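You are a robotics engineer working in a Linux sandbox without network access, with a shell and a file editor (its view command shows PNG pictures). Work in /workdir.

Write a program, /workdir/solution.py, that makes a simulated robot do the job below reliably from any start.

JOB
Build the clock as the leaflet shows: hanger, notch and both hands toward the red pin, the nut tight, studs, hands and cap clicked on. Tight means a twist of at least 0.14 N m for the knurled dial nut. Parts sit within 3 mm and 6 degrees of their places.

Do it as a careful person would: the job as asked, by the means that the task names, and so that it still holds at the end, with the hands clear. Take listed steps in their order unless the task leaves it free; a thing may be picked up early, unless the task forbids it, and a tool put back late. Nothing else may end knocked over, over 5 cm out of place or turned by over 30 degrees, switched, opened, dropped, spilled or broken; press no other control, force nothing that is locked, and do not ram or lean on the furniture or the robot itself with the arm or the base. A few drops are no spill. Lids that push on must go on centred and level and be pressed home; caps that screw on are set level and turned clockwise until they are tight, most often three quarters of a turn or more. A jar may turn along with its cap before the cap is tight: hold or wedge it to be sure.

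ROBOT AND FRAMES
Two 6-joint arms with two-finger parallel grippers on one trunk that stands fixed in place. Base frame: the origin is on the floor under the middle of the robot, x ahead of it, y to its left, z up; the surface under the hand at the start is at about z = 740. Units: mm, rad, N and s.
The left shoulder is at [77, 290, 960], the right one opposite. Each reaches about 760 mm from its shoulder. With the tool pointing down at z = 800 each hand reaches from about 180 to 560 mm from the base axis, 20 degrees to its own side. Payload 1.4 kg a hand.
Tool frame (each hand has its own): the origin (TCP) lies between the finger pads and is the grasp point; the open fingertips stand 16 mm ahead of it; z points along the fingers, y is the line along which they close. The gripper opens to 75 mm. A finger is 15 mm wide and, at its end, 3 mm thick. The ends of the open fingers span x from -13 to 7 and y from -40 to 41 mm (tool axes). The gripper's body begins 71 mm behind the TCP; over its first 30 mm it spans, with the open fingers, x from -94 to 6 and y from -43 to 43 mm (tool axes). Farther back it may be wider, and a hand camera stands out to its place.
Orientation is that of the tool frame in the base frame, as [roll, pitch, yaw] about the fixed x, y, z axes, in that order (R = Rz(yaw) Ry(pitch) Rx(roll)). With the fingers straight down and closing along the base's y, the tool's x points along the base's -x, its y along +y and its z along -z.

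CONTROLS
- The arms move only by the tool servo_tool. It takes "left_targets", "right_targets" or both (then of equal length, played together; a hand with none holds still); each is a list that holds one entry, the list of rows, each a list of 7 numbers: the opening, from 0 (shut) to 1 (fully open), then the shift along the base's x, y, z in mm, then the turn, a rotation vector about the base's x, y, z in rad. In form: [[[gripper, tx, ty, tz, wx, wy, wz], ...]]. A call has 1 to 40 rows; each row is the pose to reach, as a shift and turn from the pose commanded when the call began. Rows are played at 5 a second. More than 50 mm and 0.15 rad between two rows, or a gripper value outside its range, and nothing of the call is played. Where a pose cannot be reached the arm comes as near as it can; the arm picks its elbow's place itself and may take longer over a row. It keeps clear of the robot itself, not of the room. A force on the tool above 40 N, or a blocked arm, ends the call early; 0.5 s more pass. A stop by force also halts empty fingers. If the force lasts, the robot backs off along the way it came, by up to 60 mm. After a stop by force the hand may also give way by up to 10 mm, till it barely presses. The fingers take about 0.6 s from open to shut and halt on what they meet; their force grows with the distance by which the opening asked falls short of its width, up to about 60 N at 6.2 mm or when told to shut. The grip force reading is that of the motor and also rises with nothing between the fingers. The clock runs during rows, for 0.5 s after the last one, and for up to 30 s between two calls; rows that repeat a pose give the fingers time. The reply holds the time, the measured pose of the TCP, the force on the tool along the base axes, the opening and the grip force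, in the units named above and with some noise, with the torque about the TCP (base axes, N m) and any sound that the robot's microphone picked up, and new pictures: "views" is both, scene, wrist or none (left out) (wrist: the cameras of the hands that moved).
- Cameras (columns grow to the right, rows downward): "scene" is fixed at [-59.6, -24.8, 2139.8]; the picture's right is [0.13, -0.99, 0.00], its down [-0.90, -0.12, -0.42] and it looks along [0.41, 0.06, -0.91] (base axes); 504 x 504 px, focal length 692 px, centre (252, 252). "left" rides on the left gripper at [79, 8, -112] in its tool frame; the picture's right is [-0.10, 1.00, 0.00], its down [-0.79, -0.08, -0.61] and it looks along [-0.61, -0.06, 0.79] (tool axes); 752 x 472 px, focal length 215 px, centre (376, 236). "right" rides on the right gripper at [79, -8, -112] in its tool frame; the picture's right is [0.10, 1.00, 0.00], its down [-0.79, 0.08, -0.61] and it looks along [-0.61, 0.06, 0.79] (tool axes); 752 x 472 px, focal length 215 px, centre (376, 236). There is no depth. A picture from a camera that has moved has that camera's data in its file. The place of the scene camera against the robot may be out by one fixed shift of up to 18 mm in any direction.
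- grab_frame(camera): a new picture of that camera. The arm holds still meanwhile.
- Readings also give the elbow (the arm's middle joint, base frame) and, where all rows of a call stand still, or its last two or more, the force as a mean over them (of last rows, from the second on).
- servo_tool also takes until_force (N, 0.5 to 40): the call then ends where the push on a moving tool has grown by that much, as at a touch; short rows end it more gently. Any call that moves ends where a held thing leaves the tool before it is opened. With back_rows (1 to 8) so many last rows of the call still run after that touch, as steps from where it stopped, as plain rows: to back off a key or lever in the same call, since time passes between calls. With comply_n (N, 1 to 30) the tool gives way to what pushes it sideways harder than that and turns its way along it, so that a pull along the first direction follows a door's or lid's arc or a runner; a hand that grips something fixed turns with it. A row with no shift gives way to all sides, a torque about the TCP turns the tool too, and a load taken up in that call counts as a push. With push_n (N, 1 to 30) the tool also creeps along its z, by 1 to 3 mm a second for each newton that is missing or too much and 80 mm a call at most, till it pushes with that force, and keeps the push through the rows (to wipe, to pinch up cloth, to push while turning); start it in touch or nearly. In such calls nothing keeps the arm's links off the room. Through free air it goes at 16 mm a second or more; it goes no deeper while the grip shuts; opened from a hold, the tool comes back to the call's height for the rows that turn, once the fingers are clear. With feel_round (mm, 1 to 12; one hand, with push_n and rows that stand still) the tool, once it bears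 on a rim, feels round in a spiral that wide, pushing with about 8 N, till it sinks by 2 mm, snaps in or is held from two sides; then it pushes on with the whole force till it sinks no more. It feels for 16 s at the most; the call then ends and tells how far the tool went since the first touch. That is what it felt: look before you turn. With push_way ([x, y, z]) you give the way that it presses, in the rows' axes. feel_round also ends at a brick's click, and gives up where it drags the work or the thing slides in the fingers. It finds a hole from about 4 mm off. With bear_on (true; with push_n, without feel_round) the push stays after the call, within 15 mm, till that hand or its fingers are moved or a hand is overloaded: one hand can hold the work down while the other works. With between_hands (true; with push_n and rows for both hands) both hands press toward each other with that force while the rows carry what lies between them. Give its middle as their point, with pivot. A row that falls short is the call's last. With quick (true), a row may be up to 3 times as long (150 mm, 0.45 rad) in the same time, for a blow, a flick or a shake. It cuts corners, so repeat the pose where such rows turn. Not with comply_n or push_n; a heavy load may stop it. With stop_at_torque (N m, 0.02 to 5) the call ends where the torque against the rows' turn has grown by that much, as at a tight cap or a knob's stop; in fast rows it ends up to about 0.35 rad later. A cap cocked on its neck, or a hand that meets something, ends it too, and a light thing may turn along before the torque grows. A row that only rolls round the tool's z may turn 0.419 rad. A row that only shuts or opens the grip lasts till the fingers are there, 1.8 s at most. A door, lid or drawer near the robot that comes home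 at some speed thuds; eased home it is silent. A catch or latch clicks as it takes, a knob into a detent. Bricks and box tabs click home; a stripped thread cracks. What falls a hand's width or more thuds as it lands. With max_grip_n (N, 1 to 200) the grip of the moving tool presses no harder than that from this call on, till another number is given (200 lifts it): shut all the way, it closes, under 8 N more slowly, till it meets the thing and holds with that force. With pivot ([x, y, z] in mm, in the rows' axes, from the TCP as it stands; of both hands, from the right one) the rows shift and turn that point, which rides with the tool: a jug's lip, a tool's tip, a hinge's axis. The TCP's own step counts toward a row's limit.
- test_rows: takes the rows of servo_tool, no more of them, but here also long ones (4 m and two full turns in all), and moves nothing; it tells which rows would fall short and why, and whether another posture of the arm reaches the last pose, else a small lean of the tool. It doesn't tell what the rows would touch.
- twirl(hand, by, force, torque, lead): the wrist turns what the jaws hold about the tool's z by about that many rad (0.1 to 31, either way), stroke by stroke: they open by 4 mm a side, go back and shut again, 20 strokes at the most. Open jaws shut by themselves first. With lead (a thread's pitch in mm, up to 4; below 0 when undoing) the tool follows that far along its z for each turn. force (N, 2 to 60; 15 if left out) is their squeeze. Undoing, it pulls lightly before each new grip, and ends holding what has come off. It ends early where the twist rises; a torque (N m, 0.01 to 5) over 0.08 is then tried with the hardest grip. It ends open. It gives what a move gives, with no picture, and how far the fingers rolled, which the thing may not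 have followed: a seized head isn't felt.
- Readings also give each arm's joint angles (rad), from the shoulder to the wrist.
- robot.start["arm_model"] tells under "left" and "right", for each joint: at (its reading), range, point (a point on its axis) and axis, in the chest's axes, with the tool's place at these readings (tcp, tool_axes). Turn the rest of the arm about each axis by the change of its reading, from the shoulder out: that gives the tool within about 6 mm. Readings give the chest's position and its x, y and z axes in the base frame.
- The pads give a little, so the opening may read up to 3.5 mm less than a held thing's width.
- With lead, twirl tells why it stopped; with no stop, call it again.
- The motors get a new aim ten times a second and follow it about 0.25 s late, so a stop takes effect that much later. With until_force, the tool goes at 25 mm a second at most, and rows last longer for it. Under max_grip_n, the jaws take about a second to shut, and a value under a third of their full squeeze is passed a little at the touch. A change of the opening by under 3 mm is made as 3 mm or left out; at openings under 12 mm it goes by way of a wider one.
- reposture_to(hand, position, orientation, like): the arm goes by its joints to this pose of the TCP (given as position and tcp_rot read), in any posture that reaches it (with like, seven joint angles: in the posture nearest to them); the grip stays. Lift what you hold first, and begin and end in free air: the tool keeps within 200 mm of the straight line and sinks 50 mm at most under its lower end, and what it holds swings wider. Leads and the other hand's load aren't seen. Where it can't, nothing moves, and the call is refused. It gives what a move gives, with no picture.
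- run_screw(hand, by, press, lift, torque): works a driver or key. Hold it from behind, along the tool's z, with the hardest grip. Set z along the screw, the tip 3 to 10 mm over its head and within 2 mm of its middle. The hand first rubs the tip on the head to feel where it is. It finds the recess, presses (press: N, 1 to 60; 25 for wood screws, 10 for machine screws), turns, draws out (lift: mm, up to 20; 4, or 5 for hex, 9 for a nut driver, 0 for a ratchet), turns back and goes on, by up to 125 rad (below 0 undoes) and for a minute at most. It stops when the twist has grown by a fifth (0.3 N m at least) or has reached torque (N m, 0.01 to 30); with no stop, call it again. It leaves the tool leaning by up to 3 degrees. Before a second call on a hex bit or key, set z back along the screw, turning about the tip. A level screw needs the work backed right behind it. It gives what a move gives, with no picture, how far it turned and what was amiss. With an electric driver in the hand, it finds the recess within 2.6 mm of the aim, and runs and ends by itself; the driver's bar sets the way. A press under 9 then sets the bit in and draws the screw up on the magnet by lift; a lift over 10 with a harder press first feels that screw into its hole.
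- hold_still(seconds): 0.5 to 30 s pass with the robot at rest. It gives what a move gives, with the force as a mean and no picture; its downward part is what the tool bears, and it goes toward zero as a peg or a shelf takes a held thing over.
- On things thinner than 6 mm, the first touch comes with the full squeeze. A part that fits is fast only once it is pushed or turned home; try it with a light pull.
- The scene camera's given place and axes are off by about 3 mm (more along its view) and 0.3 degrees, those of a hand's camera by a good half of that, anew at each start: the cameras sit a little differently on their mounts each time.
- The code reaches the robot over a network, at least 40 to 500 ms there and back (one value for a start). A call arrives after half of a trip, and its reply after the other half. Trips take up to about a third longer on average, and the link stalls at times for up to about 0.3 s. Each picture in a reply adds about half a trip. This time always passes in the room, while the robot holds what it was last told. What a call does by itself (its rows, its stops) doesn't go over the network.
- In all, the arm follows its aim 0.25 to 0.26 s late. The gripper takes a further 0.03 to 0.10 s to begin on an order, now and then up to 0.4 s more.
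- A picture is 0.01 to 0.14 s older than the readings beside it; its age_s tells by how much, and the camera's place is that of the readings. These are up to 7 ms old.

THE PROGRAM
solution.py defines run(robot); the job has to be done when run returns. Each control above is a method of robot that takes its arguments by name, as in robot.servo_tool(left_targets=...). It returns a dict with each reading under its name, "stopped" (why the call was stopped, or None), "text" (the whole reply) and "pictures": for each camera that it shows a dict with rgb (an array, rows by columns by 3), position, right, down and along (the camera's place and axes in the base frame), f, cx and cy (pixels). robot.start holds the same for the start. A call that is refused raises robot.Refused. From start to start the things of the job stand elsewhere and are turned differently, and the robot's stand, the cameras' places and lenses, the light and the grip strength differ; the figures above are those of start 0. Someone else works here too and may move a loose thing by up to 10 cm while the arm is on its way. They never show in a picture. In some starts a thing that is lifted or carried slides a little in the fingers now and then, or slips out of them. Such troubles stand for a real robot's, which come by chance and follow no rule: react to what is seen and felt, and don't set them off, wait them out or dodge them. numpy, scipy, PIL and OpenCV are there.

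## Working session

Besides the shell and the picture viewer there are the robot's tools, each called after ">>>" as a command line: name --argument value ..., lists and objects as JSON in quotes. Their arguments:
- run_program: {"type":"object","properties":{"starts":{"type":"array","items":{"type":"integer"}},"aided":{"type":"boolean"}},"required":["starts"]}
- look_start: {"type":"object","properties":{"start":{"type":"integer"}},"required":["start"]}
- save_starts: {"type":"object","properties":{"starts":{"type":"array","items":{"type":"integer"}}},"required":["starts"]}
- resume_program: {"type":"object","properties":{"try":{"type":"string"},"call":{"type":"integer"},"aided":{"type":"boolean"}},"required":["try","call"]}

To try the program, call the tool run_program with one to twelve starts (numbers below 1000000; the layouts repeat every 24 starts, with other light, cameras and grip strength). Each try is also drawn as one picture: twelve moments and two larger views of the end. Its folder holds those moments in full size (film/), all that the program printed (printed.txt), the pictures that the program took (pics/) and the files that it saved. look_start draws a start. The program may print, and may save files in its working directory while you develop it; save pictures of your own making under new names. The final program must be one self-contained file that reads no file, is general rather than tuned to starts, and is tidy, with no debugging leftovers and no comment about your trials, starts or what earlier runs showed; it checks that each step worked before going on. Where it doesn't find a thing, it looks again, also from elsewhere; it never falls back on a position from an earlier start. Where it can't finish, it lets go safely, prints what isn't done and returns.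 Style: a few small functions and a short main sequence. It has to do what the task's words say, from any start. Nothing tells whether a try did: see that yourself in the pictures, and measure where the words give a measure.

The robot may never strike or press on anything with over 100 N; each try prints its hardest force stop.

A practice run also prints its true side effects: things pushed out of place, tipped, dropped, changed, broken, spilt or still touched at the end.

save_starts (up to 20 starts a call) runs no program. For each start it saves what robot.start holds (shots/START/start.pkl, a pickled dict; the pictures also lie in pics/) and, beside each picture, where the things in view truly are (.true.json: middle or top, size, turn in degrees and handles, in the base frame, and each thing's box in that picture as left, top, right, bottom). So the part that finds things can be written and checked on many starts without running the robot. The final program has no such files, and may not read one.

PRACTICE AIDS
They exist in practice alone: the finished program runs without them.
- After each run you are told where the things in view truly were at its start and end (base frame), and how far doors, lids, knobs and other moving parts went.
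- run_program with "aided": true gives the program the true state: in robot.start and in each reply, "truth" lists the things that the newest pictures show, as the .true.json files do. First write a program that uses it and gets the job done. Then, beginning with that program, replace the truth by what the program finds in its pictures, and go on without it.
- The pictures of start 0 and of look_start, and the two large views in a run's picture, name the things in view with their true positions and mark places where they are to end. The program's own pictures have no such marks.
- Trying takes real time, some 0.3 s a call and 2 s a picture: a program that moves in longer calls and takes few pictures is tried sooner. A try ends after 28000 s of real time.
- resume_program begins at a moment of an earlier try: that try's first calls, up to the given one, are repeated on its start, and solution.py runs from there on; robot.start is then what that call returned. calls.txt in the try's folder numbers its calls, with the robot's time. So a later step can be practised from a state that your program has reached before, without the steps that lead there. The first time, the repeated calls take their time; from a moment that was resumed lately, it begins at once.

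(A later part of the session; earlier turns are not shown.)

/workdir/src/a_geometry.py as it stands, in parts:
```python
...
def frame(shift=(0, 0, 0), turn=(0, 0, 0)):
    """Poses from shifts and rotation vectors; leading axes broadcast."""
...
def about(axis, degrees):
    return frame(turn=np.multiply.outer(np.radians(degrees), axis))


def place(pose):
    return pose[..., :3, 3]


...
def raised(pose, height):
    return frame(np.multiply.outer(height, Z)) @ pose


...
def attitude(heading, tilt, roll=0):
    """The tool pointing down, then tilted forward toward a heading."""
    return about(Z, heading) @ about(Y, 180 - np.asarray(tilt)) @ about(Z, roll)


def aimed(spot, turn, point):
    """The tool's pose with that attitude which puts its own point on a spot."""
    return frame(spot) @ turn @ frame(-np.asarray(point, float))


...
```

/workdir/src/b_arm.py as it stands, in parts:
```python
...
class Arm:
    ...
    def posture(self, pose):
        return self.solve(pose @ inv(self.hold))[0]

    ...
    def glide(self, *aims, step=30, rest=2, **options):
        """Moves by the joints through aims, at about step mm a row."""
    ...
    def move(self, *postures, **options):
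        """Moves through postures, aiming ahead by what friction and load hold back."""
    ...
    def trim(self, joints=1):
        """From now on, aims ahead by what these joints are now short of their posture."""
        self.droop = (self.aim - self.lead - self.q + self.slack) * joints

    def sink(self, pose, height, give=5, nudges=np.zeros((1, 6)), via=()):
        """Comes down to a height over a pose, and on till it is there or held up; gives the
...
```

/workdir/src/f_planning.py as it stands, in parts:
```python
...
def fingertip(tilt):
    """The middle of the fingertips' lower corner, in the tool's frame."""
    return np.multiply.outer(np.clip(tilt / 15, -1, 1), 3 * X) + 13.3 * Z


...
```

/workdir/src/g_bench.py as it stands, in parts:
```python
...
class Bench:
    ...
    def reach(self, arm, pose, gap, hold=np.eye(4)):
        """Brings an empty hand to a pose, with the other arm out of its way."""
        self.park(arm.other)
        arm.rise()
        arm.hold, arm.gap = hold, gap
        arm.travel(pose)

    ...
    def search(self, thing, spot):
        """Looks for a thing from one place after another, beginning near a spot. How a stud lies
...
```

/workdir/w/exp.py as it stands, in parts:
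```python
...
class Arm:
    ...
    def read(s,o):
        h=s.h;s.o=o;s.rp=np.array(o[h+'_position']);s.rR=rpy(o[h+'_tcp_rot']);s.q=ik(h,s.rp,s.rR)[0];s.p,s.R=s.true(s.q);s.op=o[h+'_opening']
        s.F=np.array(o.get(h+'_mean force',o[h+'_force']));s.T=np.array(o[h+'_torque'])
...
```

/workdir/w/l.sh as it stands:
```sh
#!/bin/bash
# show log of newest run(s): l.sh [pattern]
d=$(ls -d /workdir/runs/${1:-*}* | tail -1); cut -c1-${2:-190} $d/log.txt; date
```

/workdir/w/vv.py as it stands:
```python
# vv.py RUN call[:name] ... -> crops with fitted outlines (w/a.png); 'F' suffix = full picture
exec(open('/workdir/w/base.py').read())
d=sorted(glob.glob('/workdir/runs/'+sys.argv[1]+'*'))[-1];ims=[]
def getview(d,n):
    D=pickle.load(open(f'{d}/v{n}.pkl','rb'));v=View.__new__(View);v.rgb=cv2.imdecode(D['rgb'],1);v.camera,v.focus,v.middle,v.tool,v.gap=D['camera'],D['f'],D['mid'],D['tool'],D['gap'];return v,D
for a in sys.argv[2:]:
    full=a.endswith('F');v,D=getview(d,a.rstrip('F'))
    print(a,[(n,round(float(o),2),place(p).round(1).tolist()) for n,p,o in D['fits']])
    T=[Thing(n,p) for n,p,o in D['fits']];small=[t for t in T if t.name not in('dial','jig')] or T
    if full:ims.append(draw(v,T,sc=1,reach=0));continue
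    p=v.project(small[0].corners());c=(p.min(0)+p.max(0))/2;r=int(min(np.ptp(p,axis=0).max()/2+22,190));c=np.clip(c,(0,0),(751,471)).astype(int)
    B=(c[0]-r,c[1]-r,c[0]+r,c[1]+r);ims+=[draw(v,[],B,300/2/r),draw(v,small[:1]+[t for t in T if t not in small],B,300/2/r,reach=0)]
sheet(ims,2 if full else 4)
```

```bash
cd /workdir; w/l.sh 080 200 | sed -n '/===== 8/,$p'
```

```text
===== 8 stud 1 call 270 time 809.50 real 684
273 pick left stud [407.1 168.  740. ] lean 0 [403.2 169.4 765.5] h-20 t30 r0
275   still True [411.2 167.7 740. ] yaw 0.00 TRUE [415.0, 165.0, 747.0] yaw -145.0 tilt 0
277     sink l [-1.   0.5 -0.2] F [-0.3, 0.3, 0.1]
277     down [-1.   0.5 -0.2]
278   picked, opening 12.50 tool off [-0.7  0.5 -0.7]
278 line_up left [557.8 171.8 814.9] h-30 t30 r-0 spare 77
281   hold change [ 0.9 -0.2  1.2] 0.0 deg seat change [ 0.9 -0.5  0.1] held [562.1 170.4 810.1] TRUE [568.0, 168.0, 819.0] yaw -154.0 tilt 3
282     can_follow True [514.1  52.5 811.8] h60 t40 r0
284     sink r [-0.2  2.  13.7] F [-0.4, 0.3, 2.8]
285     press r 6 [518.5  63.7 798.1] F [3.4, 2.0, 5.5] 
287     sink l [2.5 0.2 3.4] F [-0.7, -0.2, 2.9]
288     push l 23 moved [ 0.  -1.   0.6] 
289     sink l [ 2.  -1.5  3.3] F [1.8, 0.1, 2.8]
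290     push l 27 moved [0.5 0.2 0.6] 
292     sink l [ 2.  -0.8  3. ] F [-0.3, 0.3, 3.6]
293     sink l [ 1.5 -0.3  3.6] F [-0.5, -0.6, 2.3]
295     sink l [ 1.4 -0.3  3.2] F [-2.0, 0.0, 3.2]
296     sink l [-0.7 -0.2  7.3] F [-0.7, 0.5, 2.7]
297     push l 23 moved [ 0.4 -0.4  0.4] 
299     sink l [-2.1 -2.8  7.2] F [-1.4, 0.4, 4.5]
300     push l 23 moved [-0.2 -0.9  1.1] 
302     sink l [-1.3 -2.8  6.9] F [-1.1, 0.6, 3.5]
305     sink l [1.4 1.1 3.1] F [1.0, -1.6, 2.9]
306     push l 27 moved [ 0.5 -0.6  0.8] 
307     sink l [ 1.9 -2.5  7.4] F [-1.3, 1.4, 2.8]
308     push l 23 moved [ 0.2 -0.2  0.8] 
309     sink l [-1.6 -1.1  7.4] F [-1.2, -0.3, 2.2]
311     sink l [ 0.6 -2.5  6.9] F [0.4, 0.6, 4.4]
313     sink l [-1.6 -0.1  7.1] F [-2.0, 0.6, 4.4]
315     sink l [0.8 0.  3.1] F [-0.2, 0.0, 2.7]
316     sink l [0.8 1.8 7.1] F [-2.6, 0.9, 3.3]
317     push l 23 moved [0.1 0.4 1.7] 
319     sink l [-0.7  4.1  7.1] F [1.2, -0.8, 4.9]
320     push l 23 moved [-0.1 -0.1  0.6] 
322     sink l [-1.7  3.1  7. ] F [1.0, -0.3, 4.5]
323     sink l [-1.4  2.2  7.4] F [-1.4, -0.3, 2.3]
326     sink l [1.6 0.4 3.2] F [-0.9, 0.4, 2.7]
327     sink l [1.7 0.  3.4] F [-0.6, 0.0, 2.8]
328     sink l [ 1.8 -0.4  3.4] F [-0.3, 0.2, 2.4]
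330     sink l [ 1.8 -0.8  3. ] F [-1.7, 0.1, 4.1]
331     sink l [ 9.4 -2.4  7.4] F [0.3, 0.6, 3.0]
332     push l 23 moved [ 0.  -0.2  0.5] 
335     sink l [ 2.3 -0.8  3. ] F [-0.6, 0.6, 3.3]
## the stud doesn't find its seat
339 put_down left [411.3 167.9 740. ] lean 0 [406.7 169.6 764.9] h-20 t30 r-0
343     sink l [ 1.  -0.6  2.5] F [-0.4, 0.4, 3.5]
344     press l 0 [412.7 167.2 738.7] F [-0.1, -0.6, 1.1] 
345 search stud [411.3 167.9 740. ]
354   found [409.6 168.3 740. ] lean 0 TRUE [417.0, 166.0, 747.0] yaw -142.0 tilt 0
354 pick left stud [409.6 168.3 740. ] lean 0 [405.8 169.7 765.5] h-20 t30 r0
356   still True [411.8 166.  740. ] yaw 0.00 TRUE [417.0, 166.0, 747.0] yaw -142.0 tilt 0
359     sink l [ 0.7 -0.5  0.7] F [0.0, 0.5, 0.8]
359     down [ 0.7 -0.5  0.7]
360   picked, opening 12.20 tool off [ 1.1 -0.7  1.1]
360 line_up left [559.5 170.8 816.6] h-30 t30 r0 spare 77
363   hold change [ 0.3 -0.4  0.8] -0.0 deg seat change [ 0.3 -0.3  0. ] held [560.8 170.1 808.8] TRUE [568.0, 168.0, 817.0] yaw -153.0 tilt 5
364     can_follow True [514.1  52.5 811.8] h60 t40 r0
366     sink r [ 0.9  3.5 13.7] F [0.3, 0.5, 3.1]
367     press r 6 [519.6  64.8 798. ] F [-1.2, -0.9, 4.7] 
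368     sink l [-1.5  1.5  8.2] F [0.0, 0.0, 3.7]
369     sink l [ 0.6 -0.7  7.8] F [-0.7, -0.2, 2.6]
370     sink l [1.6 0.5 8.1] F [-0.1, 0.3, 2.8]
373     sink l [ 2.5 -2.   3.4] F [0.2, -0.8, 5.0]
   !! 374 None snap 
374     push l 23 moved [-0.1 -0.1 -0.2] snap
375   built [562.  169.4 790. ]
===== 9 stud 2 call 375 time 1178.90 real 1146
377 pick left stud [469.   -0.6 740. ] lean 0 [464.2   3.4 764.6] h-40 t40 r0
380   still True [470.6  -1.6 740. ] yaw 0.00 TRUE [477.0, -3.0, 747.0] yaw -29.0 tilt 0
384     sink l [ 1.7 -4.2 -0.2] F [0.0, -0.1, 0.7]
385     down [-1.4 -1.5 -2.5]
386   picked, opening 12.50 tool off [-2.  -1.1 -3.3]
386 line_up left [622.3 107.  811.4] h-30 t40 r0 spare 39
389   hold change [-0.9 -0.6  0.3] 0.0 deg seat change [ 0.8 -1.1 -0.8] held [626.8 103.5 808.4] TRUE [634.0, 101.0, 817.0] yaw -19.0 tilt 0
390     can_follow True [510.   53.7 810.5] h30 t50 r-0
392     sink r [ 1.9  4.  14.3] F [0.2, 0.2, 2.0]
393     press r 6 [521.7  63.5 798.7] F [0.1, 0.0, 5.8] 
395     sink l [ 5.5 -0.8  8. ] F [-0.1, 0.0, 3.5]
397     sink l [ 0.1 -0.3  5.2] F [-0.3, 0.3, 2.9]
398     push l 23 moved [ 3.5 -1.5  5. ] 
399     sink l [ 3.7 -1.3  8.3] F [-1.2, 0.4, 0.6]
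401     sink l [ 0.2 -0.4  5.2] F [1.3, -1.2, 3.8]
   !! 402 stopped in row 11 (left hand): the arm was blocked (hand on something outside); the commanded pose is now the measured one None 
403     sink l [-0.6 -0.1  4.9] F [-1.0, 1.0, 3.2]
404     sink l [-0.2 -0.7  4.7] F [0.7, -0.9, 3.6]
405     sink l [ 0.2 -0.1  4.9] F [0.5, -0.4, 4.2]
406     sink l [ 0.3 -0.1  4.8] F [0.8, -0.7, 4.5]
407     sink l [ 0.1 -0.6  4.8] F [-2.4, -0.2, 4.2]
408     sink l [ 0.3 -0.4  4.8] F [-1.3, 0.3, 5.1]
409     sink l [ 0.3 -0.5  4.8] F [0.1, 1.2, 5.8]
410     sink l [ 0.3 -0.6  4.7] F [-3.6, 0.5, 4.1]
411     sink l [ 0.4 -0.9  4.7] F [-0.6, 0.5, 5.6]
412     sink l [ 0.7 -0.4  4.7] F [-2.5, 0.4, 4.6]
413     sink l [ 0.3 -1.1  4.6] F [-4.5, 1.2, 4.5]
414     sink l [ 0.6 -0.4  4.5] F [-4.7, 1.0, 4.7]
415     sink l [ 0.8 -0.   4.3] F [-1.6, 1.0, 5.0]
416     press r 6 [520.6  64.5 798.2] F [-3.4, -3.0, 6.9] 
   !! 417 stopped in row 11 (left hand): the arm was blocked (hand on something outside); the commanded pose is now the measured one None 
418     sink l [ 0.1 -2.2  4.2] F [-5.4, 2.1, 5.8]
419     press r 6 [520.3  64.8 798.2] F [-1.5, -0.5, 6.7] 
   !! 420 stopped in row 9 (left hand): the arm was blocked (hand on something outside); the commanded pose is now the measured one None 
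421     sink l [ 0.6 -1.8  4. ] F [-2.8, 0.6, 7.5]
422     sink l [ 0.4 -1.6  4. ] F [-2.9, 1.1, 6.9]
423     sink l [ 0.5 -1.6  4.1] F [-1.1, 0.3, 7.4]
424     sink l [ 0.2 -1.4  4.1] F [-3.9, 2.0, 6.5]
425     sink l [ 0.5 -0.4  4. ] F [-5.2, 2.5, 6.5]
426     sink l [ 0.7 -0.2  4. ] F [-2.8, 0.9, 6.7]
## the stud doesn't find its seat
433 put_down left [469.2  -3.2 740. ] lean 0 [463.8   1.3 761.4] h-40 t40 r0
436     sink l [-0.4 -1.   3.5] F [-1.1, 0.6, 3.2]
437     press l 0 [469.   -4.5 740. ] F [0.1, 0.4, -0.5] 
438 search stud [469.2  -3.2 740. ]
449   found [465.5  -4.4 740. ] lean 0 TRUE [474.0, -6.0, 747.0] yaw -30.0 tilt 0
449 pick left stud [465.5  -4.4 740. ] lean 0 [460.7  -0.4 764.6] h-40 t40 r0
452   still True [468.   -3.7 740. ] yaw 0.00 TRUE [474.0, -6.0, 747.0] yaw -30.0 tilt 0
454     sink l [ 0.6 -0.6  0.6] F [-0.9, 0.4, 1.0]
454     down [ 0.6 -0.6  0.6]
455   picked, opening 12.20 tool off [ 0.7 -0.7  0.7]
455 line_up left [623.9 106.1 815.3] h-30 t40 r-0 spare 37
458   hold change [0.9 0.4 1.4] 0.0 deg seat change [-0.3  0.  -0.6] held [629.3 103.9 809.2] TRUE [636.0, 100.0, 817.0] yaw -24.0 tilt 3
459     can_follow True [510.   53.7 810.5] h30 t50 r-0
461     sink r [ 3.   5.  14.2] F [-1.4, 0.7, 2.5]
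462     press r 6 [522.8  64.4 798.7] F [1.2, 1.3, 6.3] 
464     sink l [ 1.8 -0.4  3.9] F [-1.3, 2.1, 3.1]
   !! 465 None snap 
465     push l 23 moved [0.1 0.1 0. ] snap
466   built [628.4 103.5 790. ]
===== 10 stud 3 call 466 time 1515.00 real 1512
468 pick right stud [ 529.4 -258.5  740. ] lean 0 [ 523.3 -259.5  764.6] h10 t40 r0
471   still True [ 533.3 -257.3  740. ] yaw 0.00 TRUE [536.0, -261.0, 747.0] yaw -98.0 tilt 0
474     sink r [ 2.9 -0.1  0.2] F [0.8, 0.7, 1.0]
475     down [-0.4 -0.3 -1.9]
476   picked, opening 12.20 tool off [-0.5 -0.3 -2.1]
476 line_up right [490.1  99.5 812.5] h30 t40 r0 spare 54
479   hold change [ 0.  0. -0.] -0.0 deg seat change [-0.4 -2.1 -0.6] held [494.2 101.4 808. ] TRUE [502.0, 99.0, 817.0] yaw -78.0 tilt 1
480     can_follow True [604.  151.3 812.9] h-45 t30 r-0
482     sink l [ 0.5 -1.8 13.6] F [1.0, 0.0, 4.1]
483     press l 6 [609.3 144.  797.7] F [1.7, -0.1, 5.5] snap
486     sink r [1.5 0.7 3.8] F [-1.0, -1.8, 2.9]
487     push r 23 moved [0.9 1.4 4. ] 
488     sink r [1.2 1.3 3.8] F [-1.1, -1.2, 2.8]
   !! 489 stopped in row 11 (right hand): the arm was blocked (hand on something outside); the commanded pose is now the measured one None 
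490     sink r [-0.4  1.   2.8] F [-2.3, -2.5, 4.0]
491     press l 6 [610.2 143.7 797.4] F [0.6, -0.7, 6.0] snap
   !! 492 stopped in row 11 (right hand): the arm was blocked (hand on something outside); the commanded pose is now the measured one None 
493     sink r [0.3 1.7 3. ] F [-0.3, 0.5, 4.5]
494     press l 6 [610.8 143.2 797.5] F [-3.7, 1.2, 3.6] snap
   !! 495 stopped in row 9 (right hand): the arm was blocked (hand on something outside); the commanded pose is now the measured one None 
496     sink r [0.2 0.8 3.1] F [-0.8, -0.7, 4.6]
497     sink r [0.2 0.  3. ] F [2.2, 2.4, 5.1]
498     sink r [ 0.8 -0.1  3. ] F [-3.1, -2.4, 3.9]
499     sink r [ 0.8 -0.5  2.9] F [-2.0, -1.4, 5.9]
500     sink r [ 2.  -0.3  2.6] F [-3.3, -2.8, 6.1]
501     press l 6 [612.2 142.6 797.4] F [-1.3, 0.8, 6.0] snap
   !! 502 stopped in row 10 (right hand): the arm was blocked (hand on something outside); the commanded pose is now the measured one None 
503     sink r [2.1 1.3 2.6] F [-3.1, -3.6, 5.6]
504     sink r [1.9 1.1 2.9] F [-1.8, -0.6, 4.6]
505     sink r [1.7 1.2 3. ] F [-2.4, -2.5, 6.0]
506     sink r [1.3 1.8 3. ] F [-3.5, -2.3, 4.7]
507     sink r [2.3 0.8 2.8] F [-1.6, -1.5, 6.0]
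508     sink r [2.7 0.3 2.7] F [-1.6, -1.3, 7.5]
509     press l 6 [614.  142.2 797.1] F [-8.1, 1.3, 4.2] snap
   !! 510 stopped in row 9 (right hand): the arm was blocked (hand on something outside); the commanded pose is now the measured one None 
511     sink r [2.2 0.9 2.7] F [-3.1, -2.6, 4.4]
512     sink r [2.4 0.6 2.6] F [-1.3, 0.3, 5.9]
513     sink r [ 2.8 -0.2  2.7] F [-0.5, 0.5, 5.4]
514     sink r [1.4 0.7 2.7] F [-3.2, -3.6, 4.9]
515     sink r [1.1 1.6 2.8] F [-2.2, -1.3, 6.5]
516     sink r [1.7 0.3 3. ] F [-0.7, -1.0, 6.6]
517     sink r [ 1.2 -0.1  3.4] F [4.1, 5.1, 3.7]
518     sink r [ 0.4 -0.2  3. ] F [-0.9, -2.0, 5.0]
519     sink r [ 0.9 -0.8  2.8] F [-3.7, -3.8, 4.9]
## the stud doesn't find its seat
526 put_down right [ 533.3 -257.5  740. ] lean 0 [ 526.6 -258.7  762.5] h10 t40 r0
530     sink r [ 1.7 -0.3  3.3] F [-3.0, -1.1, 4.1]
531     press r 0 [ 536.  -257.6  740.3] F [0.3, -0.4, 0.9] 
532 search stud [ 533.3 -257.5  740. ]
541   found [ 531.9 -258.7  740. ] lean 0 TRUE [538.0, -261.0, 747.0] yaw -99.0 tilt 0
541 pick right stud [ 531.9 -258.7  740. ] lean 0 [ 525.7 -259.8  764.6] h10 t40 r0
543   still True [ 535.2 -259.5  740. ] yaw 0.00 TRUE [538.0, -261.0, 747.0] yaw -99.0 tilt 0
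545     sink r [-1.7 -0.7 -0.7] F [-1.4, -0.5, 0.5]
546     down [ 0.2 -0.6  0.8]
547   picked, opening 12.20 tool off [ 0.8 -0.6  1. ]
547 line_up right [491.2 100.2 815.6] h30 t40 r-0 spare 52
550   hold change [ 0.4 -0.2  1. ] -0.0 deg seat change [-1.  -3.6 -0.4] held [494.7 102.  808.9] TRUE [503.0, 100.0, 816.0] yaw -78.0 tilt 3
551     can_follow True [604.  151.3 812.9] h-45 t30 r-0
553     sink l [-0.3 -2.  14. ] F [4.0, -1.2, 2.7]
554     press l 6 [608.7 143.7 797.5] F [3.2, -0.9, 7.3] snap
556     sink r [1.  0.3 4.5] F [-0.4, -0.1, 3.9]
   !! 557 None snap 
557     push r 23 moved [-0.4  0.3 -0.8] snap
558   built [496. 103. 790.]
===== 11 stud 4 call 558 time 1833.90 real 1889
560 pick right stud [ 390.2 -278.7  740. ] lean 0 [ 385.1 -279.6  765.1] h10 t35 r0
563   still False [ 390.2 -278.7  740. ] yaw 0.00 TRUE [396.0, -280.0, 747.0] yaw 159.0 tilt 0
563 search stud [ 390.2 -278.7  740. ]
573   found [ 390.8 -278.4  740. ] lean 0 TRUE [396.0, -280.0, 747.0] yaw 159.0 tilt 0
577     sink r [-0.8  0.4 -1. ] F [0.0, 0.1, 1.6]
577     down [-0.8  0.4 -1. ]
578   picked, opening 12.20 tool off [-1.1  0.3 -1.2]
578 line_up right [557.2  33.9 813.9] h30 t35 r-0 spare 24
581   hold change [-0. -0.  0.] 0.0 deg seat change [ 0.4 -2.1 -0.5] held [561.2  38.  808.4] TRUE [573.0, 38.0, 818.0] yaw 180.0 tilt 2
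582     can_follow True [513.7 153.5 811.9] h-60 t40 r-0
584     sink l [ 1.5 -2.6 14.4] F [0.2, 0.8, 4.1]
585     press l 6 [519.7 142.2 799.1] F [-0.4, -0.7, 4.4] snap
587     sink r [4.9 2.8 6.1] F [3.3, 2.4, 2.9]
588     push r 23 moved [0.6 1.  1.4] 
591     sink r [-2.6 -1.9  2.4] F [2.8, 1.6, 4.0]
592     push r 23 moved [0.  1.1 3.6] 
593     sink r [-2.8 -1.6  2.3] F [-5.2, -3.1, 2.5]
   !! 594 stopped in row 11 (right hand): the arm was blocked (hand on something outside); the commanded pose is now the measured one None 
595     sink r [-2.6 -1.   1.7] F [0.1, 0.6, 6.9]
596     sink r [-2.7 -1.2  1.5] F [-2.7, -2.1, 6.6]
597     press l 6 [520.5 141.8 799. ] F [1.2, -0.4, 4.7] snap
   !! 598 stopped in row 10 (right hand): the arm was blocked (hand on something outside); the commanded pose is now the measured one None 
600     sink r [-2.4 -1.   0.8] F [-5.7, -3.5, 7.8]
601     press l 6 [521.1 141.9 799.2] F [0.2, 0.0, 5.7] snap
   !! 602 stopped in row 9 (right hand): the arm was blocked (hand on something outside); the commanded pose is now the measured one None 
604     sink r [-2.6 -0.7  0.9] F [-5.4, -3.9, 8.3]
606     sink r [-2.6 -0.6  1.1] F [-2.9, -1.5, 8.3]
608     sink r [-2.5 -0.2  1.5] F [2.3, 1.1, 8.4]
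610     sink r [-2.5 -0.6  0.9] F [-2.2, -1.7, 9.1]
612     sink r [-2.6 -0.3  1. ] F [-2.3, -2.1, 9.0]
614     sink r [-2.6 -0.5  0.6] F [-9.8, -7.2, 8.7]
615     press l 6 [522.1 141.6 799.3] F [2.8, -0.4, 5.2] snap
   !! 616 stopped in row 9 (right hand): the arm was blocked (hand on something outside); the commanded pose is now the measured one None 
618     sink r [-2.8 -0.1  0.8] F [-6.9, -4.8, 8.5]
620     sink r [-2.8  0.1  0.8] F [-2.5, -1.0, 10.0]
622     sink r [-2.9  0.6  0.9] F [-1.6, -1.8, 9.7]
624     sink r [-3.   0.5  0.9] F [-3.6, -4.2, 9.2]
626     sink r [-2.9  0.2  0.8] F [-3.8, -3.6, 10.1]
628     sink r [-2.8  0.2  0.9] F [-3.2, -3.0, 9.2]
630     sink r [-2.9  0.1  0.8] F [-5.1, -4.9, 8.6]
632     sink r [-3.   0.3  1. ] F [-6.6, -5.2, 8.9]
634     sink r [-3.   0.3  0.8] F [-5.8, -5.1, 9.0]
636     sink r [-3.1  0.7  0.9] F [-5.2, -4.9, 8.1]
638     sink r [-2.9  0.3  0.8] F [-5.3, -4.8, 8.2]
640     sink r [-2.8  0.1  0.8] F [-7.1, -6.2, 9.0]
## the stud doesn't find its seat
647 put_down right [ 390.8 -277.9  740. ] lean 0 [ 384.7 -279.   763.9] h10 t35 r-0
650     sink r [3.5 0.  3.8] F [-0.6, 0.7, 3.7]
651     press r 0 [ 395.4 -277.6  740.6] F [-0.8, 0.3, 2.2] 
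652 search stud [ 390.8 -277.9  740. ]
662   found [ 394.7 -278.   740. ] lean 0 TRUE [400.0, -279.0, 747.0] yaw 161.0 tilt 0
662 pick right stud [ 394.7 -278.   740. ] lean 0 [ 389.6 -278.9  765.1] h10 t35 r0
664   still False [ 394.7 -278.   740. ] yaw 0.00 TRUE [400.0, -279.0, 747.0] yaw 161.0 tilt 0
664 search stud [ 394.7 -278.   740. ]
674   found [ 394.7 -278.1  740. ] lean 0 TRUE [400.0, -279.0, 747.0] yaw 161.0 tilt 0
677     sink r [-0.2  0.5  0. ] F [0.6, 0.4, 0.7]
677     down [-0.2  0.5  0. ]
678   picked, opening 12.20 tool off [-0.2  0.3  0. ]
678 line_up right [558.   34.3 815.2] h30 t35 r0 spare 24
681   hold change [-0. -0. -0.] 0.0 deg seat change [ 0.6 -1.9 -0.7] held [562.5  36.6 809. ] TRUE [574.0, 36.0, 820.0] yaw -179.0 tilt 2
682     can_follow True [513.7 153.5 811.9] h-60 t40 r-0
684     sink l [ 2.1 -2.  14.2] F [0.1, 0.6, 3.6]
685     press l 6 [520.3 142.8 799.4] F [0.1, -0.1, 5.4] snap
687     sink r [2.9 2.1 5.2] F [-6.0, -4.2, 2.7]
688     push r 23 moved [4.4 2.9 8.2] 
690     sink r [5.3 2.1 5.5] F [-0.6, -0.2, 2.6]
691     push r 23 moved [ 0.3 -0.1  1.1] 
694     sink r [-2.8 -2.6  1.8] F [-0.3, -0.4, 2.5]
695     push r 23 moved [-0.4  0.8  2.7] 
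696     sink r [3.7 2.4 5.8] F [0.7, -0.3, 1.9]
700     sink r [-2.9 -1.8  1.5] F [-0.5, -0.9, 2.9]
   !! 701 stopped in row 11 (right hand): the arm was blocked (hand on something outside); the commanded pose is now the measured one None 
703     sink r [-3.2 -0.7  0.8] F [-0.7, 0.3, 5.2]
704     press l 6 [520.9 142.7 799. ] F [0.1, 0.8, 6.4] snap
   !! 705 stopped in row 10 (right hand): the arm was blocked (hand on something outside); the commanded pose is now the measured one None 
706     sink r [-3.5 -0.3  0.6] F [-2.0, -1.8, 5.1]
707     press l 6 [521.4 142.9 799.3] F [1.7, 0.1, 5.9] snap
   !! 708 stopped in row 10 (right hand): the arm was blocked (hand on something outside); the commanded pose is now the measured one None 
709     sink r [-2.6 -1.4  0.5] F [-2.3, -2.3, 7.9]
710     sink r [-2.6 -1.4  0.3] F [-5.2, -4.0, 8.4]
711     sink r [-2.6 -1.3  0.4] F [-5.2, -4.4, 8.1]
712     sink r [-2.7 -1.1  0.4] F [-3.8, -2.7, 8.1]
713     sink r [-3.1 -0.5  0.3] F [-1.8, -1.6, 8.2]
714     sink r [-3.4 -0.1  0.4] F [-4.6, -4.2, 8.1]
715     sink r [-3.4 -0.1  0.4] F [-2.3, -2.3, 8.8]
716     sink r [-3.4 -0.1  0.4] F [-6.2, -5.0, 6.4]
717     sink r [-3.1 -0.2  0.4] F [-4.3, -3.3, 8.5]
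718     sink r [-3.2 -0.5  0.2] F [-6.2, -4.7, 8.1]
719     sink r [-3.2 -0.4  0.4] F [-6.7, -4.1, 7.4]
720     sink r [-3.2 -0.1  0.2] F [-3.2, -2.0, 9.3]
721     sink r [-3.5  0.3  0.3] F [-2.2, -1.9, 9.0]
722     sink r [-3.5  0.3  0.3] F [-1.7, -1.0, 8.8]
723     sink r [-3.3  0.1  0.4] F [-5.2, -2.4, 7.0]
724     sink r [-3.4  0.1  0.3] F [-6.4, -4.4, 7.0]
725     sink r [-3.2 -0.5  0.1] F [-8.3, -4.9, 7.6]
## the stud doesn't find its seat
732 put_down right [ 394.6 -277.7  740. ] lean 0 [ 389.4 -278.7  765.2] h10 t35 r0
736     sink r [ 4.3 -0.2  2.9] F [-0.1, 0.0, 4.9]
737     press r 0 [ 399.7 -278.6  739.9] F [-0.2, -0.6, 0.4] 
738 search stud [ 394.6 -277.7  740. ]
748   found [ 399.1 -278.5  740. ] lean 0 TRUE [405.0, -280.0, 747.0] yaw 161.0 tilt 0
748 pick right stud [ 399.1 -278.5  740. ] lean 0 [ 394.  -279.4  765.1] h10 t35 r0
750   still False [ 399.1 -278.5  740. ] yaw 0.00 TRUE [405.0, -280.0, 747.0] yaw 161.0 tilt 0
750 search stud [ 399.1 -278.5  740. ]
760   found [ 399.1 -278.3  740. ] lean 0 TRUE [405.0, -280.0, 747.0] yaw 161.0 tilt 0
764     sink r [-0.6  1.3  0.2] F [0.8, 0.4, 0.8]
764     down [-0.6  1.3  0.2]
765   picked, opening 12.50 tool off [-0.4  1.3  0.2]
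765 line_up right [557.9  34.3 815.3] h30 t35 r0 spare 23
768   hold change [-0. -0.  0.] -0.0 deg seat change [ 0.9 -2.2 -0.3] held [560.2  37.7 806.8] TRUE [572.0, 38.0, 817.0] yaw -177.0 tilt 4
769     can_follow True [513.7 153.5 811.9] h-60 t40 r-0
771     sink l [ 2.1 -1.7 14.1] F [-0.8, -0.3, 3.7]
772     press l 6 [520.6 143.4 799.3] F [0.9, 0.4, 7.9] snap
774     sink r [-1.  -0.6  5.7] F [1.3, 1.7, 3.6]
775     push r 23 moved [ 0.7 -0.3  3.7] 
777     sink r [2.5 0.2 5. ] F [-2.4, -1.0, 3.8]
778     push r 23 moved [4.6 3.2 7.9] 
780     sink r [3.6 1.3 5.2] F [1.8, 1.4, 4.4]
   !! 781 stopped in row 11 (right hand): the arm was blocked; the commanded pose is now the measured one None 
782     sink r [-0.8  0.7  4.9] F [-3.1, -1.9, 3.3]
783     press l 6 [520.9 143.9 799. ] F [0.4, 0.6, 7.1] snap
   !! 784 stopped in row 10 (right hand): the arm was blocked (hand on something outside); the commanded pose is now the measured one None 
786     sink r [-3.7 -1.2  0.7] F [-3.3, -3.5, 4.7]
787     press l 6 [522.  143.6 799.2] F [1.3, -1.2, 4.7] snap
   !! 788 stopped in row 11 (right hand): the arm was blocked (hand on something outside); the commanded pose is now the measured one None 
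789     sink r [-3.6 -0.4  0.6] F [0.1, 0.3, 6.7]
790     press l 6 [523.  143.1 798.7] F [-3.2, 0.2, 6.5] snap
   !! 791 stopped in row 9 (right hand): the arm was blocked (hand on something outside); the commanded pose is now the measured one None 
792     sink r [-3.7 -0.8  0.2] F [-3.2, -2.0, 7.7]
793     sink r [-3.6 -0.5  0.2] F [-1.3, -0.6, 9.5]
794     sink r [-3.7 -0.7  0.2] F [-6.4, -4.2, 6.8]
795     sink r [-4.  -0.3  0.2] F [-6.2, -4.3, 7.5]
796     sink r [-3.8 -0.5 -0. ] F [-6.1, -4.0, 7.4]
797     sink r [-3.8 -0.3  0.1] F [-2.7, -2.0, 7.0]
798     sink r [-3.9 -0.3  0.2] F [-3.6, -3.0, 8.0]
799     sink r [-3.6 -0.6  0.1] F [-3.6, -2.9, 7.9]
800     sink r [-3.8 -0.1  0.2] F [-3.6, -3.0, 8.5]
801     sink r [-3.7  0.1  0.2] F [-1.9, -1.5, 8.4]
802     sink r [-3.1 -0.3  0.3] F [-3.1, -1.8, 7.6]
803     sink r [-3.3 -0.3  0.3] F [-5.7, -4.6, 7.2]
804     sink r [-3.2 -0.7  0.3] F [-4.7, -3.2, 6.6]
805     sink r [-3.4 -0.4  0.1] F [-5.7, -4.1, 8.0]
806     sink r [-3.3 -0.2  0.1] F [-4.5, -3.3, 8.8]
807     sink r [-3.4 -0.2  0.4] F [-3.0, -2.1, 8.2]
808     sink r [-3.6 -0.4  0.3] F [-5.7, -4.8, 6.9]
809     sink r [-3.6 -0.2  0.3] F [-3.3, -2.1, 7.6]
## the stud doesn't find its seat
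816 put_down right [ 398.9 -277.   740. ] lean 0 [ 393.6 -277.9  765.3] h10 t35 r0
819     sink r [ 2.4 -0.3  3.4] F [-0.9, 0.3, 2.8]
820     press r 0 [ 401.6 -277.7  739.9] F [-0.5, 0.1, 0.1] 
821 search stud [ 398.9 -277.   740. ]
831   found [ 401.7 -277.4  740. ] lean 0 TRUE [407.0, -279.0, 747.0] yaw 163.0 tilt 0
## END at step 11 of 15 calls 832 time 2746.60 real 2950
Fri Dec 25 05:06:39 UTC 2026
```

```bash
cd /workdir; python3 w/vv.py 080 563 581 281 363 389 479 2>&1 | cut -c1-250
```

```text
563 [('stud', 0.72, [397.5, -277.4, 740.0])]
581 [('stud', 0.0, [561.2, 38.0, 808.4]), ('dial', 0.47, [561.4, 101.1, 788.5])]
281 [('stud', 0.66, [562.4, 170.2, 809.8]), ('dial', 0.6, [563.1, 102.7, 789.1])]
363 [('stud', 0.77, [560.5, 170.3, 809.1]), ('dial', 0.58, [562.7, 103.0, 789.0])]
389 [('stud', 0.35, [624.8, 104.9, 809.5]), ('dial', 0.49, [563.0, 102.5, 788.2])]
479 [('stud', 0.28, [495.4, 101.4, 808.7]), ('dial', 0.5, [561.8, 101.9, 788.4])]
```

View /workdir/w/a.png

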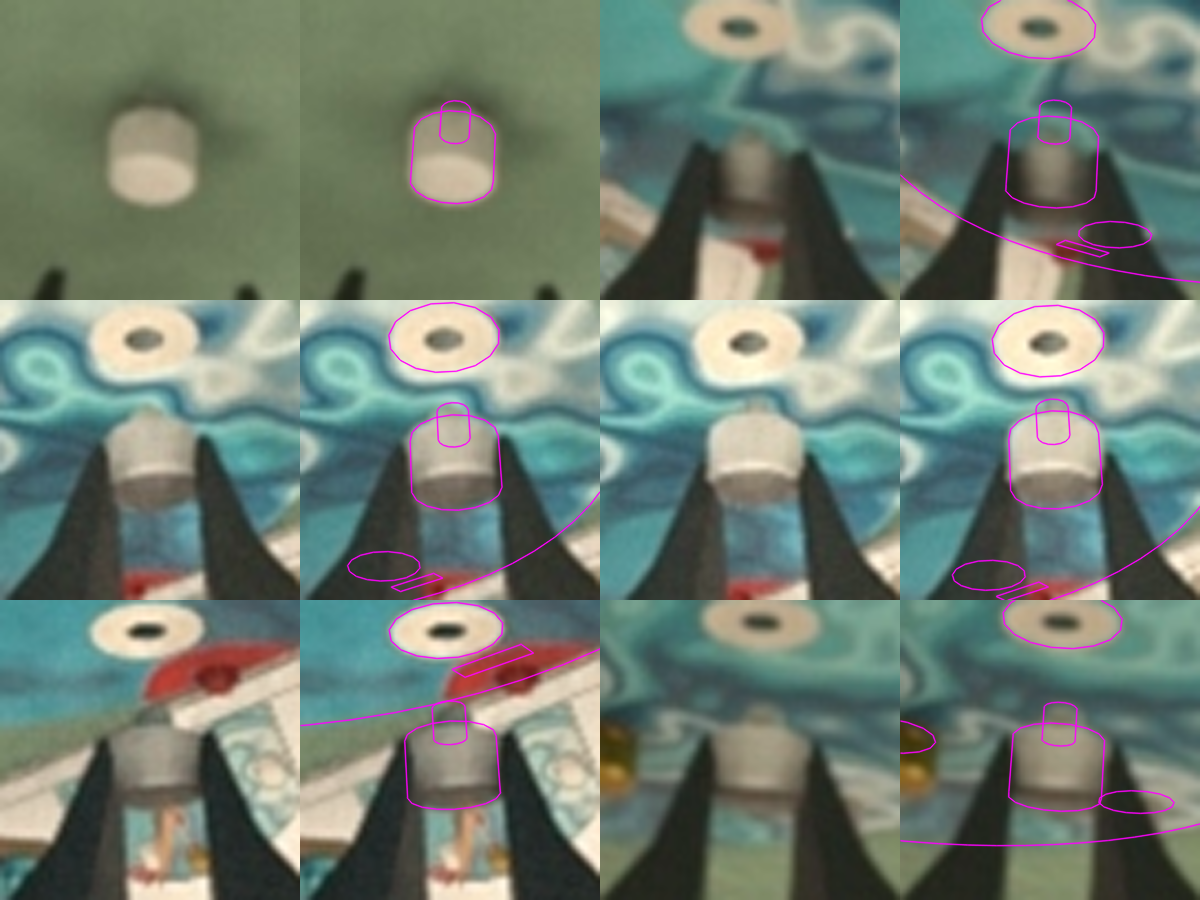

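```bash
cd /workdir; cat > w/st.py <<'E'
import re,glob,numpy as np
num=r'-?\d+\.?\d*'
for d in sorted(glob.glob('runs/0[5-9]*/log.txt')):
    L=open(d).read().split('\n');seen=set();out=[]
    if not any('===== 0' in l for l in L):continue
    for i,l in enumerate(L):
        m=re.match(r'\d+ pick (\w+) ([a-z ]+) \[([^\]]*)\] lean (\d+) \[([^\]]*)\] h(-?\d+) t(-?\d+)',l)
        if not m or 'still True' not in L[i+1] or m[4]!='0':continue
        p=np.array(m[3].split(),float);s=np.array(re.search(r'\[([^\]]*)\]',L[i+1])[1].split(),float)
        if not any(re.match(r'\s+'+m[2]+r' \[',x) and np.allclose(np.array(re.search(r'\[([^\]]*)\]',x)[1].split(),float),p,atol=.11) for x in L[:60]):continue
        h=np.radians(float(m[6]));f=np.array([np.cos(h),np.sin(h)]);side=1 if m[1]=='left' else -1
        out.append((np.hypot(p[0]-60,p[1]-300*side),m[1][0],m[2][:6],int(m[7]),(s-p)[:2]@f,(s-p)[:2]@[-f[1],f[0]]*side))
    if out:print(d[5:16],' | '.join('%s%3.0f t%d %s %+.1f %+.1f'%(o[1],o[0],o[3],o[2],o[4],o[5]) for o in sorted(out,key=lambda o:(o[1],o[0]))))
E
python3 w/st.py
```

```text
060_start69 r344 t25 brass  +2.0 +0.3 | r392 t30 nut +2.1 +0.5 | r444 t30 rubber +1.8 -0.1 | r468 t35 stud +1.7 +1.0 | r501 t30 moveme +1.4 -1.3
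064_start35 l354 t35 moveme -0.1 +1.1 | r398 t35 brass  +2.5 +1.1 | r491 t35 rubber +1.1 +0.9
069_start32 l251 t20 moveme +0.7 +2.8 | l338 t25 cap +3.4 -0.1 | l352 t25 minute +2.8 +0.0 | l384 t25 hour h +1.6 +1.9 | l499 t30 brass  +1.2 +1.0 | l519 t30 rubber +1.1 +0.1 | l546 t30 stud -0.2 -0.0 | l646 t50 stud -0.4 -0.6 | r360 t30 stud +2.7 +0.2 | r664 t45 nut -1.1 +1.1
070_start46 l498 t40 stud +2.2 -0.3 | r369 t30 nut +3.3 +1.0 | r390 t25 rubber +2.3 -0.2 | r408 t25 brass  +1.0 +1.2 | r484 t25 moveme +2.4 -0.8 | r577 t35 stud -1.0 -0.0 | r581 t40 stud -1.4 +0.3
072_start27 l369 t30 moveme +1.8 -0.1 | l396 t30 nut +2.9 +0.1 | l484 t30 stud +0.5 +1.4 | l503 t30 stud +0.7 +0.3 | l538 t40 brass  +0.6 -0.9 | l556 t30 rubber +1.1 +0.4
072_start36 l255 t25 moveme +2.0 +1.0 | l414 t30 minute +1.2 -0.6 | l493 t35 stud +0.4 +0.8 | l545 t30 rubber -0.7 -0.2 | r298 t30 stud +4.5 -0.9 | r375 t35 hour h +3.6 +1.5 | r389 t35 brass  +1.6 +2.7 | r486 t35 nut +1.7 -1.1 | r540 t30 cap -0.3 -0.6 | r554 t40 stud -0.1 -0.4
073_start37 l206 t25 moveme +1.1 +3.2 | l368 t25 rubber +2.3 +0.5 | l449 t25 stud +1.4 +0.5 | l461 t25 nut +2.1 +0.1 | l501 t40 brass  +1.1 -2.2 | l534 t30 stud +0.8 -0.0 | r548 t40 stud +1.2 -1.0
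073_start51 l371 t30 minute +3.6 -1.3 | l394 t30 hour h +2.6 -1.6 | l396 t30 nut +3.0 +0.8 | l484 t40 stud +2.5 -0.4 | l502 t30 stud +0.6 +0.7 | l528 t30 cap +0.3 +0.5 | l538 t30 brass  -0.4 -1.7 | l556 t35 rubber +0.0 +0.3 | r611 t40 stud -1.1 -1.0
074_start26 l325 t30 moveme +0.8 +2.5 | l659 t50 stud -1.1 +0.7 | r318 t30 brass  +4.5 +0.9 | r335 t40 stud +5.7 -1.0 | r414 t30 rubber +3.1 +0.6 | r629 t40 stud -0.3 +1.3 | r682 t55 stud -2.0 -1.9 | r683 t50 nut -1.3 -1.1
074_start39 l259 t25 moveme -0.7 -2.8 | l432 t30 stud +1.9 +0.0 | l466 t30 hour h +0.6 -1.4 | l558 t30 brass  -1.3 +1.6 | r185 t30 stud +1.2 +4.1 | r328 t35 cap +3.5 +1.4 | r404 t35 nut +2.6 +0.9 | r460 t35 rubber +1.5 +1.1 | r523 t45 stud +1.3 +0.4 | r654 t50 stud -0.0 -2.2
080_start25 l371 t30 stud +4.0 +1.1 | l380 t30 moveme +0.5 +1.7 | l457 t30 rubber +2.1 +1.1 | l508 t40 stud +1.9 +0.3 | l522 t35 brass  +0.6 -2.1 | r471 t40 stud +4.0 -0.5 | r544 t45 nut -1.3 +1.3
```

```bash
cd /workdir; cat > w/st2.py <<'E'
import re,glob,numpy as np
out=[]
for d in sorted(glob.glob('runs/0[5-9]*/log.txt')):
    L=open(d).read().split('\n')
    for i,l in enumerate(L):
        m=re.match(r'\d+ pick (\w+) ([a-z ]+washer) \[([^\]]*)\] lean (\d+) \[([^\]]*)\] h(-?\d+) t(-?\d+)',l)
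        if not m or 'still True' not in L[i+1] or 'sink' not in L[i+2]:continue
        p=np.array(m[3].split(),float);s=np.array(re.search(r'\[([^\]]*)\]',L[i+1])[1].split(),float)
        k=np.array(re.search(r'\[([^\]]*)\]',L[i+2])[1].split(),float);F=eval(L[i+2].split('F ')[1])
        h=np.radians(float(m[6]));f=np.array([np.cos(h),np.sin(h)]);side=1 if m[1]=='left' else -1
        out.append((np.hypot(p[0]-60,p[1]-300*side),d[5:16],m[1][0],int(m[7]),(s-p)[:2]@f,k[2]-4,F[2]))
for o in sorted(out):print('r%.0f %s %s t%d fwd %+.1f contact %+.1f F %.1f'%o)
E
python3 w/st2.py; ls w
```

```text
r318 074_start26 r t30 fwd +4.5 contact +1.0 F 10.8
r342 060_start69 r t25 fwd +2.2 contact -0.1 F 4.6
r344 060_start69 r t25 fwd +2.0 contact -0.2 F 5.4
r368 073_start37 l t25 fwd +2.3 contact +0.0 F 3.9
r377 073_start37 l t25 fwd +0.8 contact +0.1 F 4.7
r389 072_start36 r t35 fwd +1.6 contact +0.8 F 4.6
r390 070_start46 r t25 fwd +2.3 contact +0.3 F 4.8
r391 070_start46 r t25 fwd +1.7 contact +0.3 F 5.3
r396 072_start36 r t30 fwd +0.3 contact +0.7 F 4.9
r398 064_start35 r t35 fwd +2.5 contact +0.5 F 6.5
r398 067_start35 r t35 fwd +2.6 contact +0.7 F 5.9
r408 070_start46 r t25 fwd +1.5 contact +0.2 F 5.1
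r408 070_start46 r t25 fwd +1.0 contact +0.2 F 5.1
r413 070_start46 r t25 fwd +1.9 contact +0.2 F 4.5
r414 074_start26 r t30 fwd +3.1 contact +0.9 F 6.3
r444 060_start69 r t30 fwd +1.8 contact -0.2 F 6.6
r457 080_start25 l t30 fwd +2.1 contact +1.3 F 4.0
r458 064_start35 l t35 fwd -2.6 contact +0.3 F 8.0
r460 074_start39 r t35 fwd +1.5 contact +0.2 F 5.2
r476 069_start32 l t30 fwd +0.5 contact +0.0 F 4.4
r485 050_start0/ r t30 fwd +1.0 contact +1.2 F 6.5
r485 051_start0/ r t30 fwd +1.6 contact +0.6 F 5.2
r491 050_start0/ r t30 fwd +1.2 contact +1.2 F 6.5
r491 064_start35 r t35 fwd +1.1 contact +0.2 F 5.0
r491 065_start35 r t35 fwd +1.1 contact +0.1 F 3.7
r491 066_start35 r t35 fwd +1.2 contact +0.1 F 4.6
r491 067_start35 r t35 fwd +1.3 contact +0.0 F 4.5
r499 069_start32 l t30 fwd +1.2 contact +0.8 F 4.6
r501 073_start37 l t40 fwd +1.1 contact +0.2 F 4.4
r519 069_start32 l t30 fwd +1.1 contact +0.6 F 4.0
r522 080_start25 l t35 fwd +0.6 contact +1.1 F 3.4
r528 072_start27 l t40 fwd -0.1 contact +1.4 F 4.1
r538 073_start51 l t30 fwd -0.4 contact +1.1 F 3.5
r538 072_start27 l t40 fwd +0.6 contact +1.6 F 3.3
r545 072_start36 l t30 fwd -0.7 contact +0.2 F 2.1
r556 072_start27 l t30 fwd +1.1 contact +0.9 F 2.4
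r556 073_start51 l t35 fwd +0.0 contact +1.1 F 2.3
r558 074_start39 l t30 fwd -1.3 contact +0.1 F 2.2
r615 064_start35 l t50 fwd -1.0 contact +0.3 F 2.3
D0.pkl
__pycache__
a.png
b.png
base.py
build.py
cal0.pkl
cal0.py
cal1.py
cal16.pkl
cal2.py
cal3.py
cal7.pkl
cal_11.pkl
cal_12.pkl
cal_18.pkl
cal_2.pkl
cal_20.pkl
cal_21.pkl
cal_22.pkl
cal_23.pkl
cal_3.pkl
cal_7.pkl
cal_8.pkl
cfg.py
d0.txt
d1.txt
design.py
dev.py
devarm.py
dry.py
ed.py
err11.pkl
err12.pkl
err18.pkl
err2.pkl
err20.pkl
err21.pkl
err22.pkl
err23.pkl
err3.pkl
err7.pkl
err8.pkl
exp.py
final.py
fing.pkl
fing0.py
fx_11.pkl
fx_12.pkl
fx_18.pkl
fx_2.pkl
fx_20.pkl
fx_21.pkl
fx_22.pkl
fx_23.pkl
fx_3.pkl
fx_7.pkl
fx_8.pkl
geo0.py
i_draft.txt
kin.py
kin0.py
l.sh
lay.py
leaf.png
mont.py
o1.txt
o2.txt
off.py
p1.py
p2.py
p3.py
p4.py
p5.py
p6.py
p7.py
p8.py
rect.py
s.sh
scenes0.png
scenes1.png
scenes2.png
scenes3.png
short.py
solution_dev.py
st.py
st2.py
st_a.pkl
st_b.pkl
st_c.pkl
st_d.pkl
st_e.pkl
st_f.pkl
st_g.pkl
st_h.pkl
st_i.pkl
st_j.pkl
st_k0.pkl
st_k1.pkl
st_k10.pkl
st_k11.pkl
st_k2.pkl
st_k3.pkl
st_k4.pkl
st_k5.pkl
st_k6.pkl
st_k7.pkl
st_k8.pkl
st_k9.pkl
st_l.pkl
st_m.pkl
st_n.pkl
st_n2.pkl
st_n3.pkl
st_n4.pkl
st_n5.pkl
st_o.pkl
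st_p.pkl
st_q.pkl
st_r.pkl
st_s.pkl
st_t.pkl
sv.py
sv11.pkl
sv12.pkl
sv18.pkl
sv2.pkl
sv20.pkl
sv21.pkl
sv22.pkl
sv23.pkl
sv3.pkl
sv7.pkl
sv8.pkl
t.py
t1.py
t2.py
t3.py
t4.py
t5.py
t6.py
t7.py
t8.py
v0.py
v1.py
v10.py
v11.py
v12.py
v2.py
v3.py
v4.py
v5.py
v6.py
v7.py
v8.py
v9.py
views0.pkl
vv.py
```

```bash
cd /workdir; cat > w/cfg.py <<'E'
until=2;tries=1;resume='074_start26/ck2.pkl'
def extra(M,b,R,log):
    import numpy as np
    arm=b.arms[1];Z=M.Z
    spots=[(400,-450,-10,30),(700,-420,0,50),(520,-380,20,35),(600,-500,-40,40),(730,-380,10,55),(380,-520,-10,25),(620,-400,-30,45),(480,-560,-50,30)]
    for v in 'ABCD':
      E=[]
      for x,y,h,t in spots:
        pose=M.frame((x,y,740));g=M.aimed(14*Z,M.attitude(h,t),M.fingertip(t))
        b.reach(arm,M.raised(pose,30),25,M.inv(g))
        pose=M.frame(((540-np.hypot(x-60,y+300))/55,np.random.RandomState(x).randn()*1.5,0))@pose
        arm.move(*arm.posture(M.raised(pose,np.array([23,16]))),step=6)
        e0=M.place(arm.held)-M.place(pose)-16*Z
        if v=='A':arm.trim(M.AXES@M.Y)
        if v=='B':arm.trim()
        if v in 'CD':
            short=arm.posture(M.raised(pose,16))-arm.q+arm.slack
            arm.trim(M.AXES@M.Y)
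            short=short*(1-M.AXES@M.Y)*(1 if v=='C' else .7)
            arm.glide(arm.aim+short);arm.droop=arm.droop+short
        M.Arm.sink.__closure__ and None
        arm.sink(pose,1,give=3);arm.droop=np.zeros(6)
        e=M.place(arm.held)-M.place(pose);Rz=M.about(Z,h)[:3,:3];E.append(np.r_[e0@Rz,e@Rz])
      E=np.array(E);log('RESULT',v,'\n',E.T,'\nRESULT rms',np.sqrt((E**2).mean(0)))
E
```

```text
(no output)
```

>>> resume_program --try "074_start26" --call 74 --aided true

```text
start 26: the program ran to its end; ended at 626 s after 171 calls; force stops 0; side effects: none; picture: runs/081_start26/film.png
truly, at the start (base frame, mm): clock movement middle [382.0, 207.0, 769.0], turned -147.0 degrees; poured dial middle [575.0, 235.0, 795.0], turned -125.0 degrees; rubber washer middle [405.0, -72.0, 741.0], turned -155.0 degrees; brass washer middle [354.0, -180.0, 741.0], turned -173.0 degrees; knurled dial nut middle [743.0, -293.0, 744.0], turned -12.0 degrees; hour stud middle [492.0, -200.0, 747.0], turned -72.0 degrees; hour stud middle [392.0, -348.0, 747.0], turned -153.0 degrees; short hour hand middle [494.0, 274.0, 744.0], turned 88.0 degrees; long minute hand middle [645.0, 122.0, 744.0], turned 137.0 degrees
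truly, at the end (base frame, mm): clock movement middle [382.0, 207.0, 769.0], turned -147.0 degrees; poured dial middle [575.0, 235.0, 795.0], turned -125.0 degrees; rubber washer middle [405.0, -72.0, 741.0], turned -155.0 degrees; brass washer middle [354.0, -180.0, 741.0], turned -173.0 degrees; knurled dial nut middle [743.0, -293.0, 744.0], turned -12.0 degrees; hour stud middle [492.0, -200.0, 747.0], turned -72.0 degrees; hour stud middle [392.0, -348.0, 747.0], turned -153.0 degrees; hour stud middle [739.0, -244.0, 747.0], turned -104.0 degrees; hour stud middle [687.0, -255.0, 747.0], turned -155.0 degrees; short hour hand middle [494.0, 274.0, 744.0], turned 88.0 degrees; long minute hand middle [645.0, 122.0, 744.0], turned 137.0 degrees; centre cap middle [537.0, -195.0, 745.0], turned 151.0 degrees
END at step 2 of 15 calls 245 time 625.5 real 147
```

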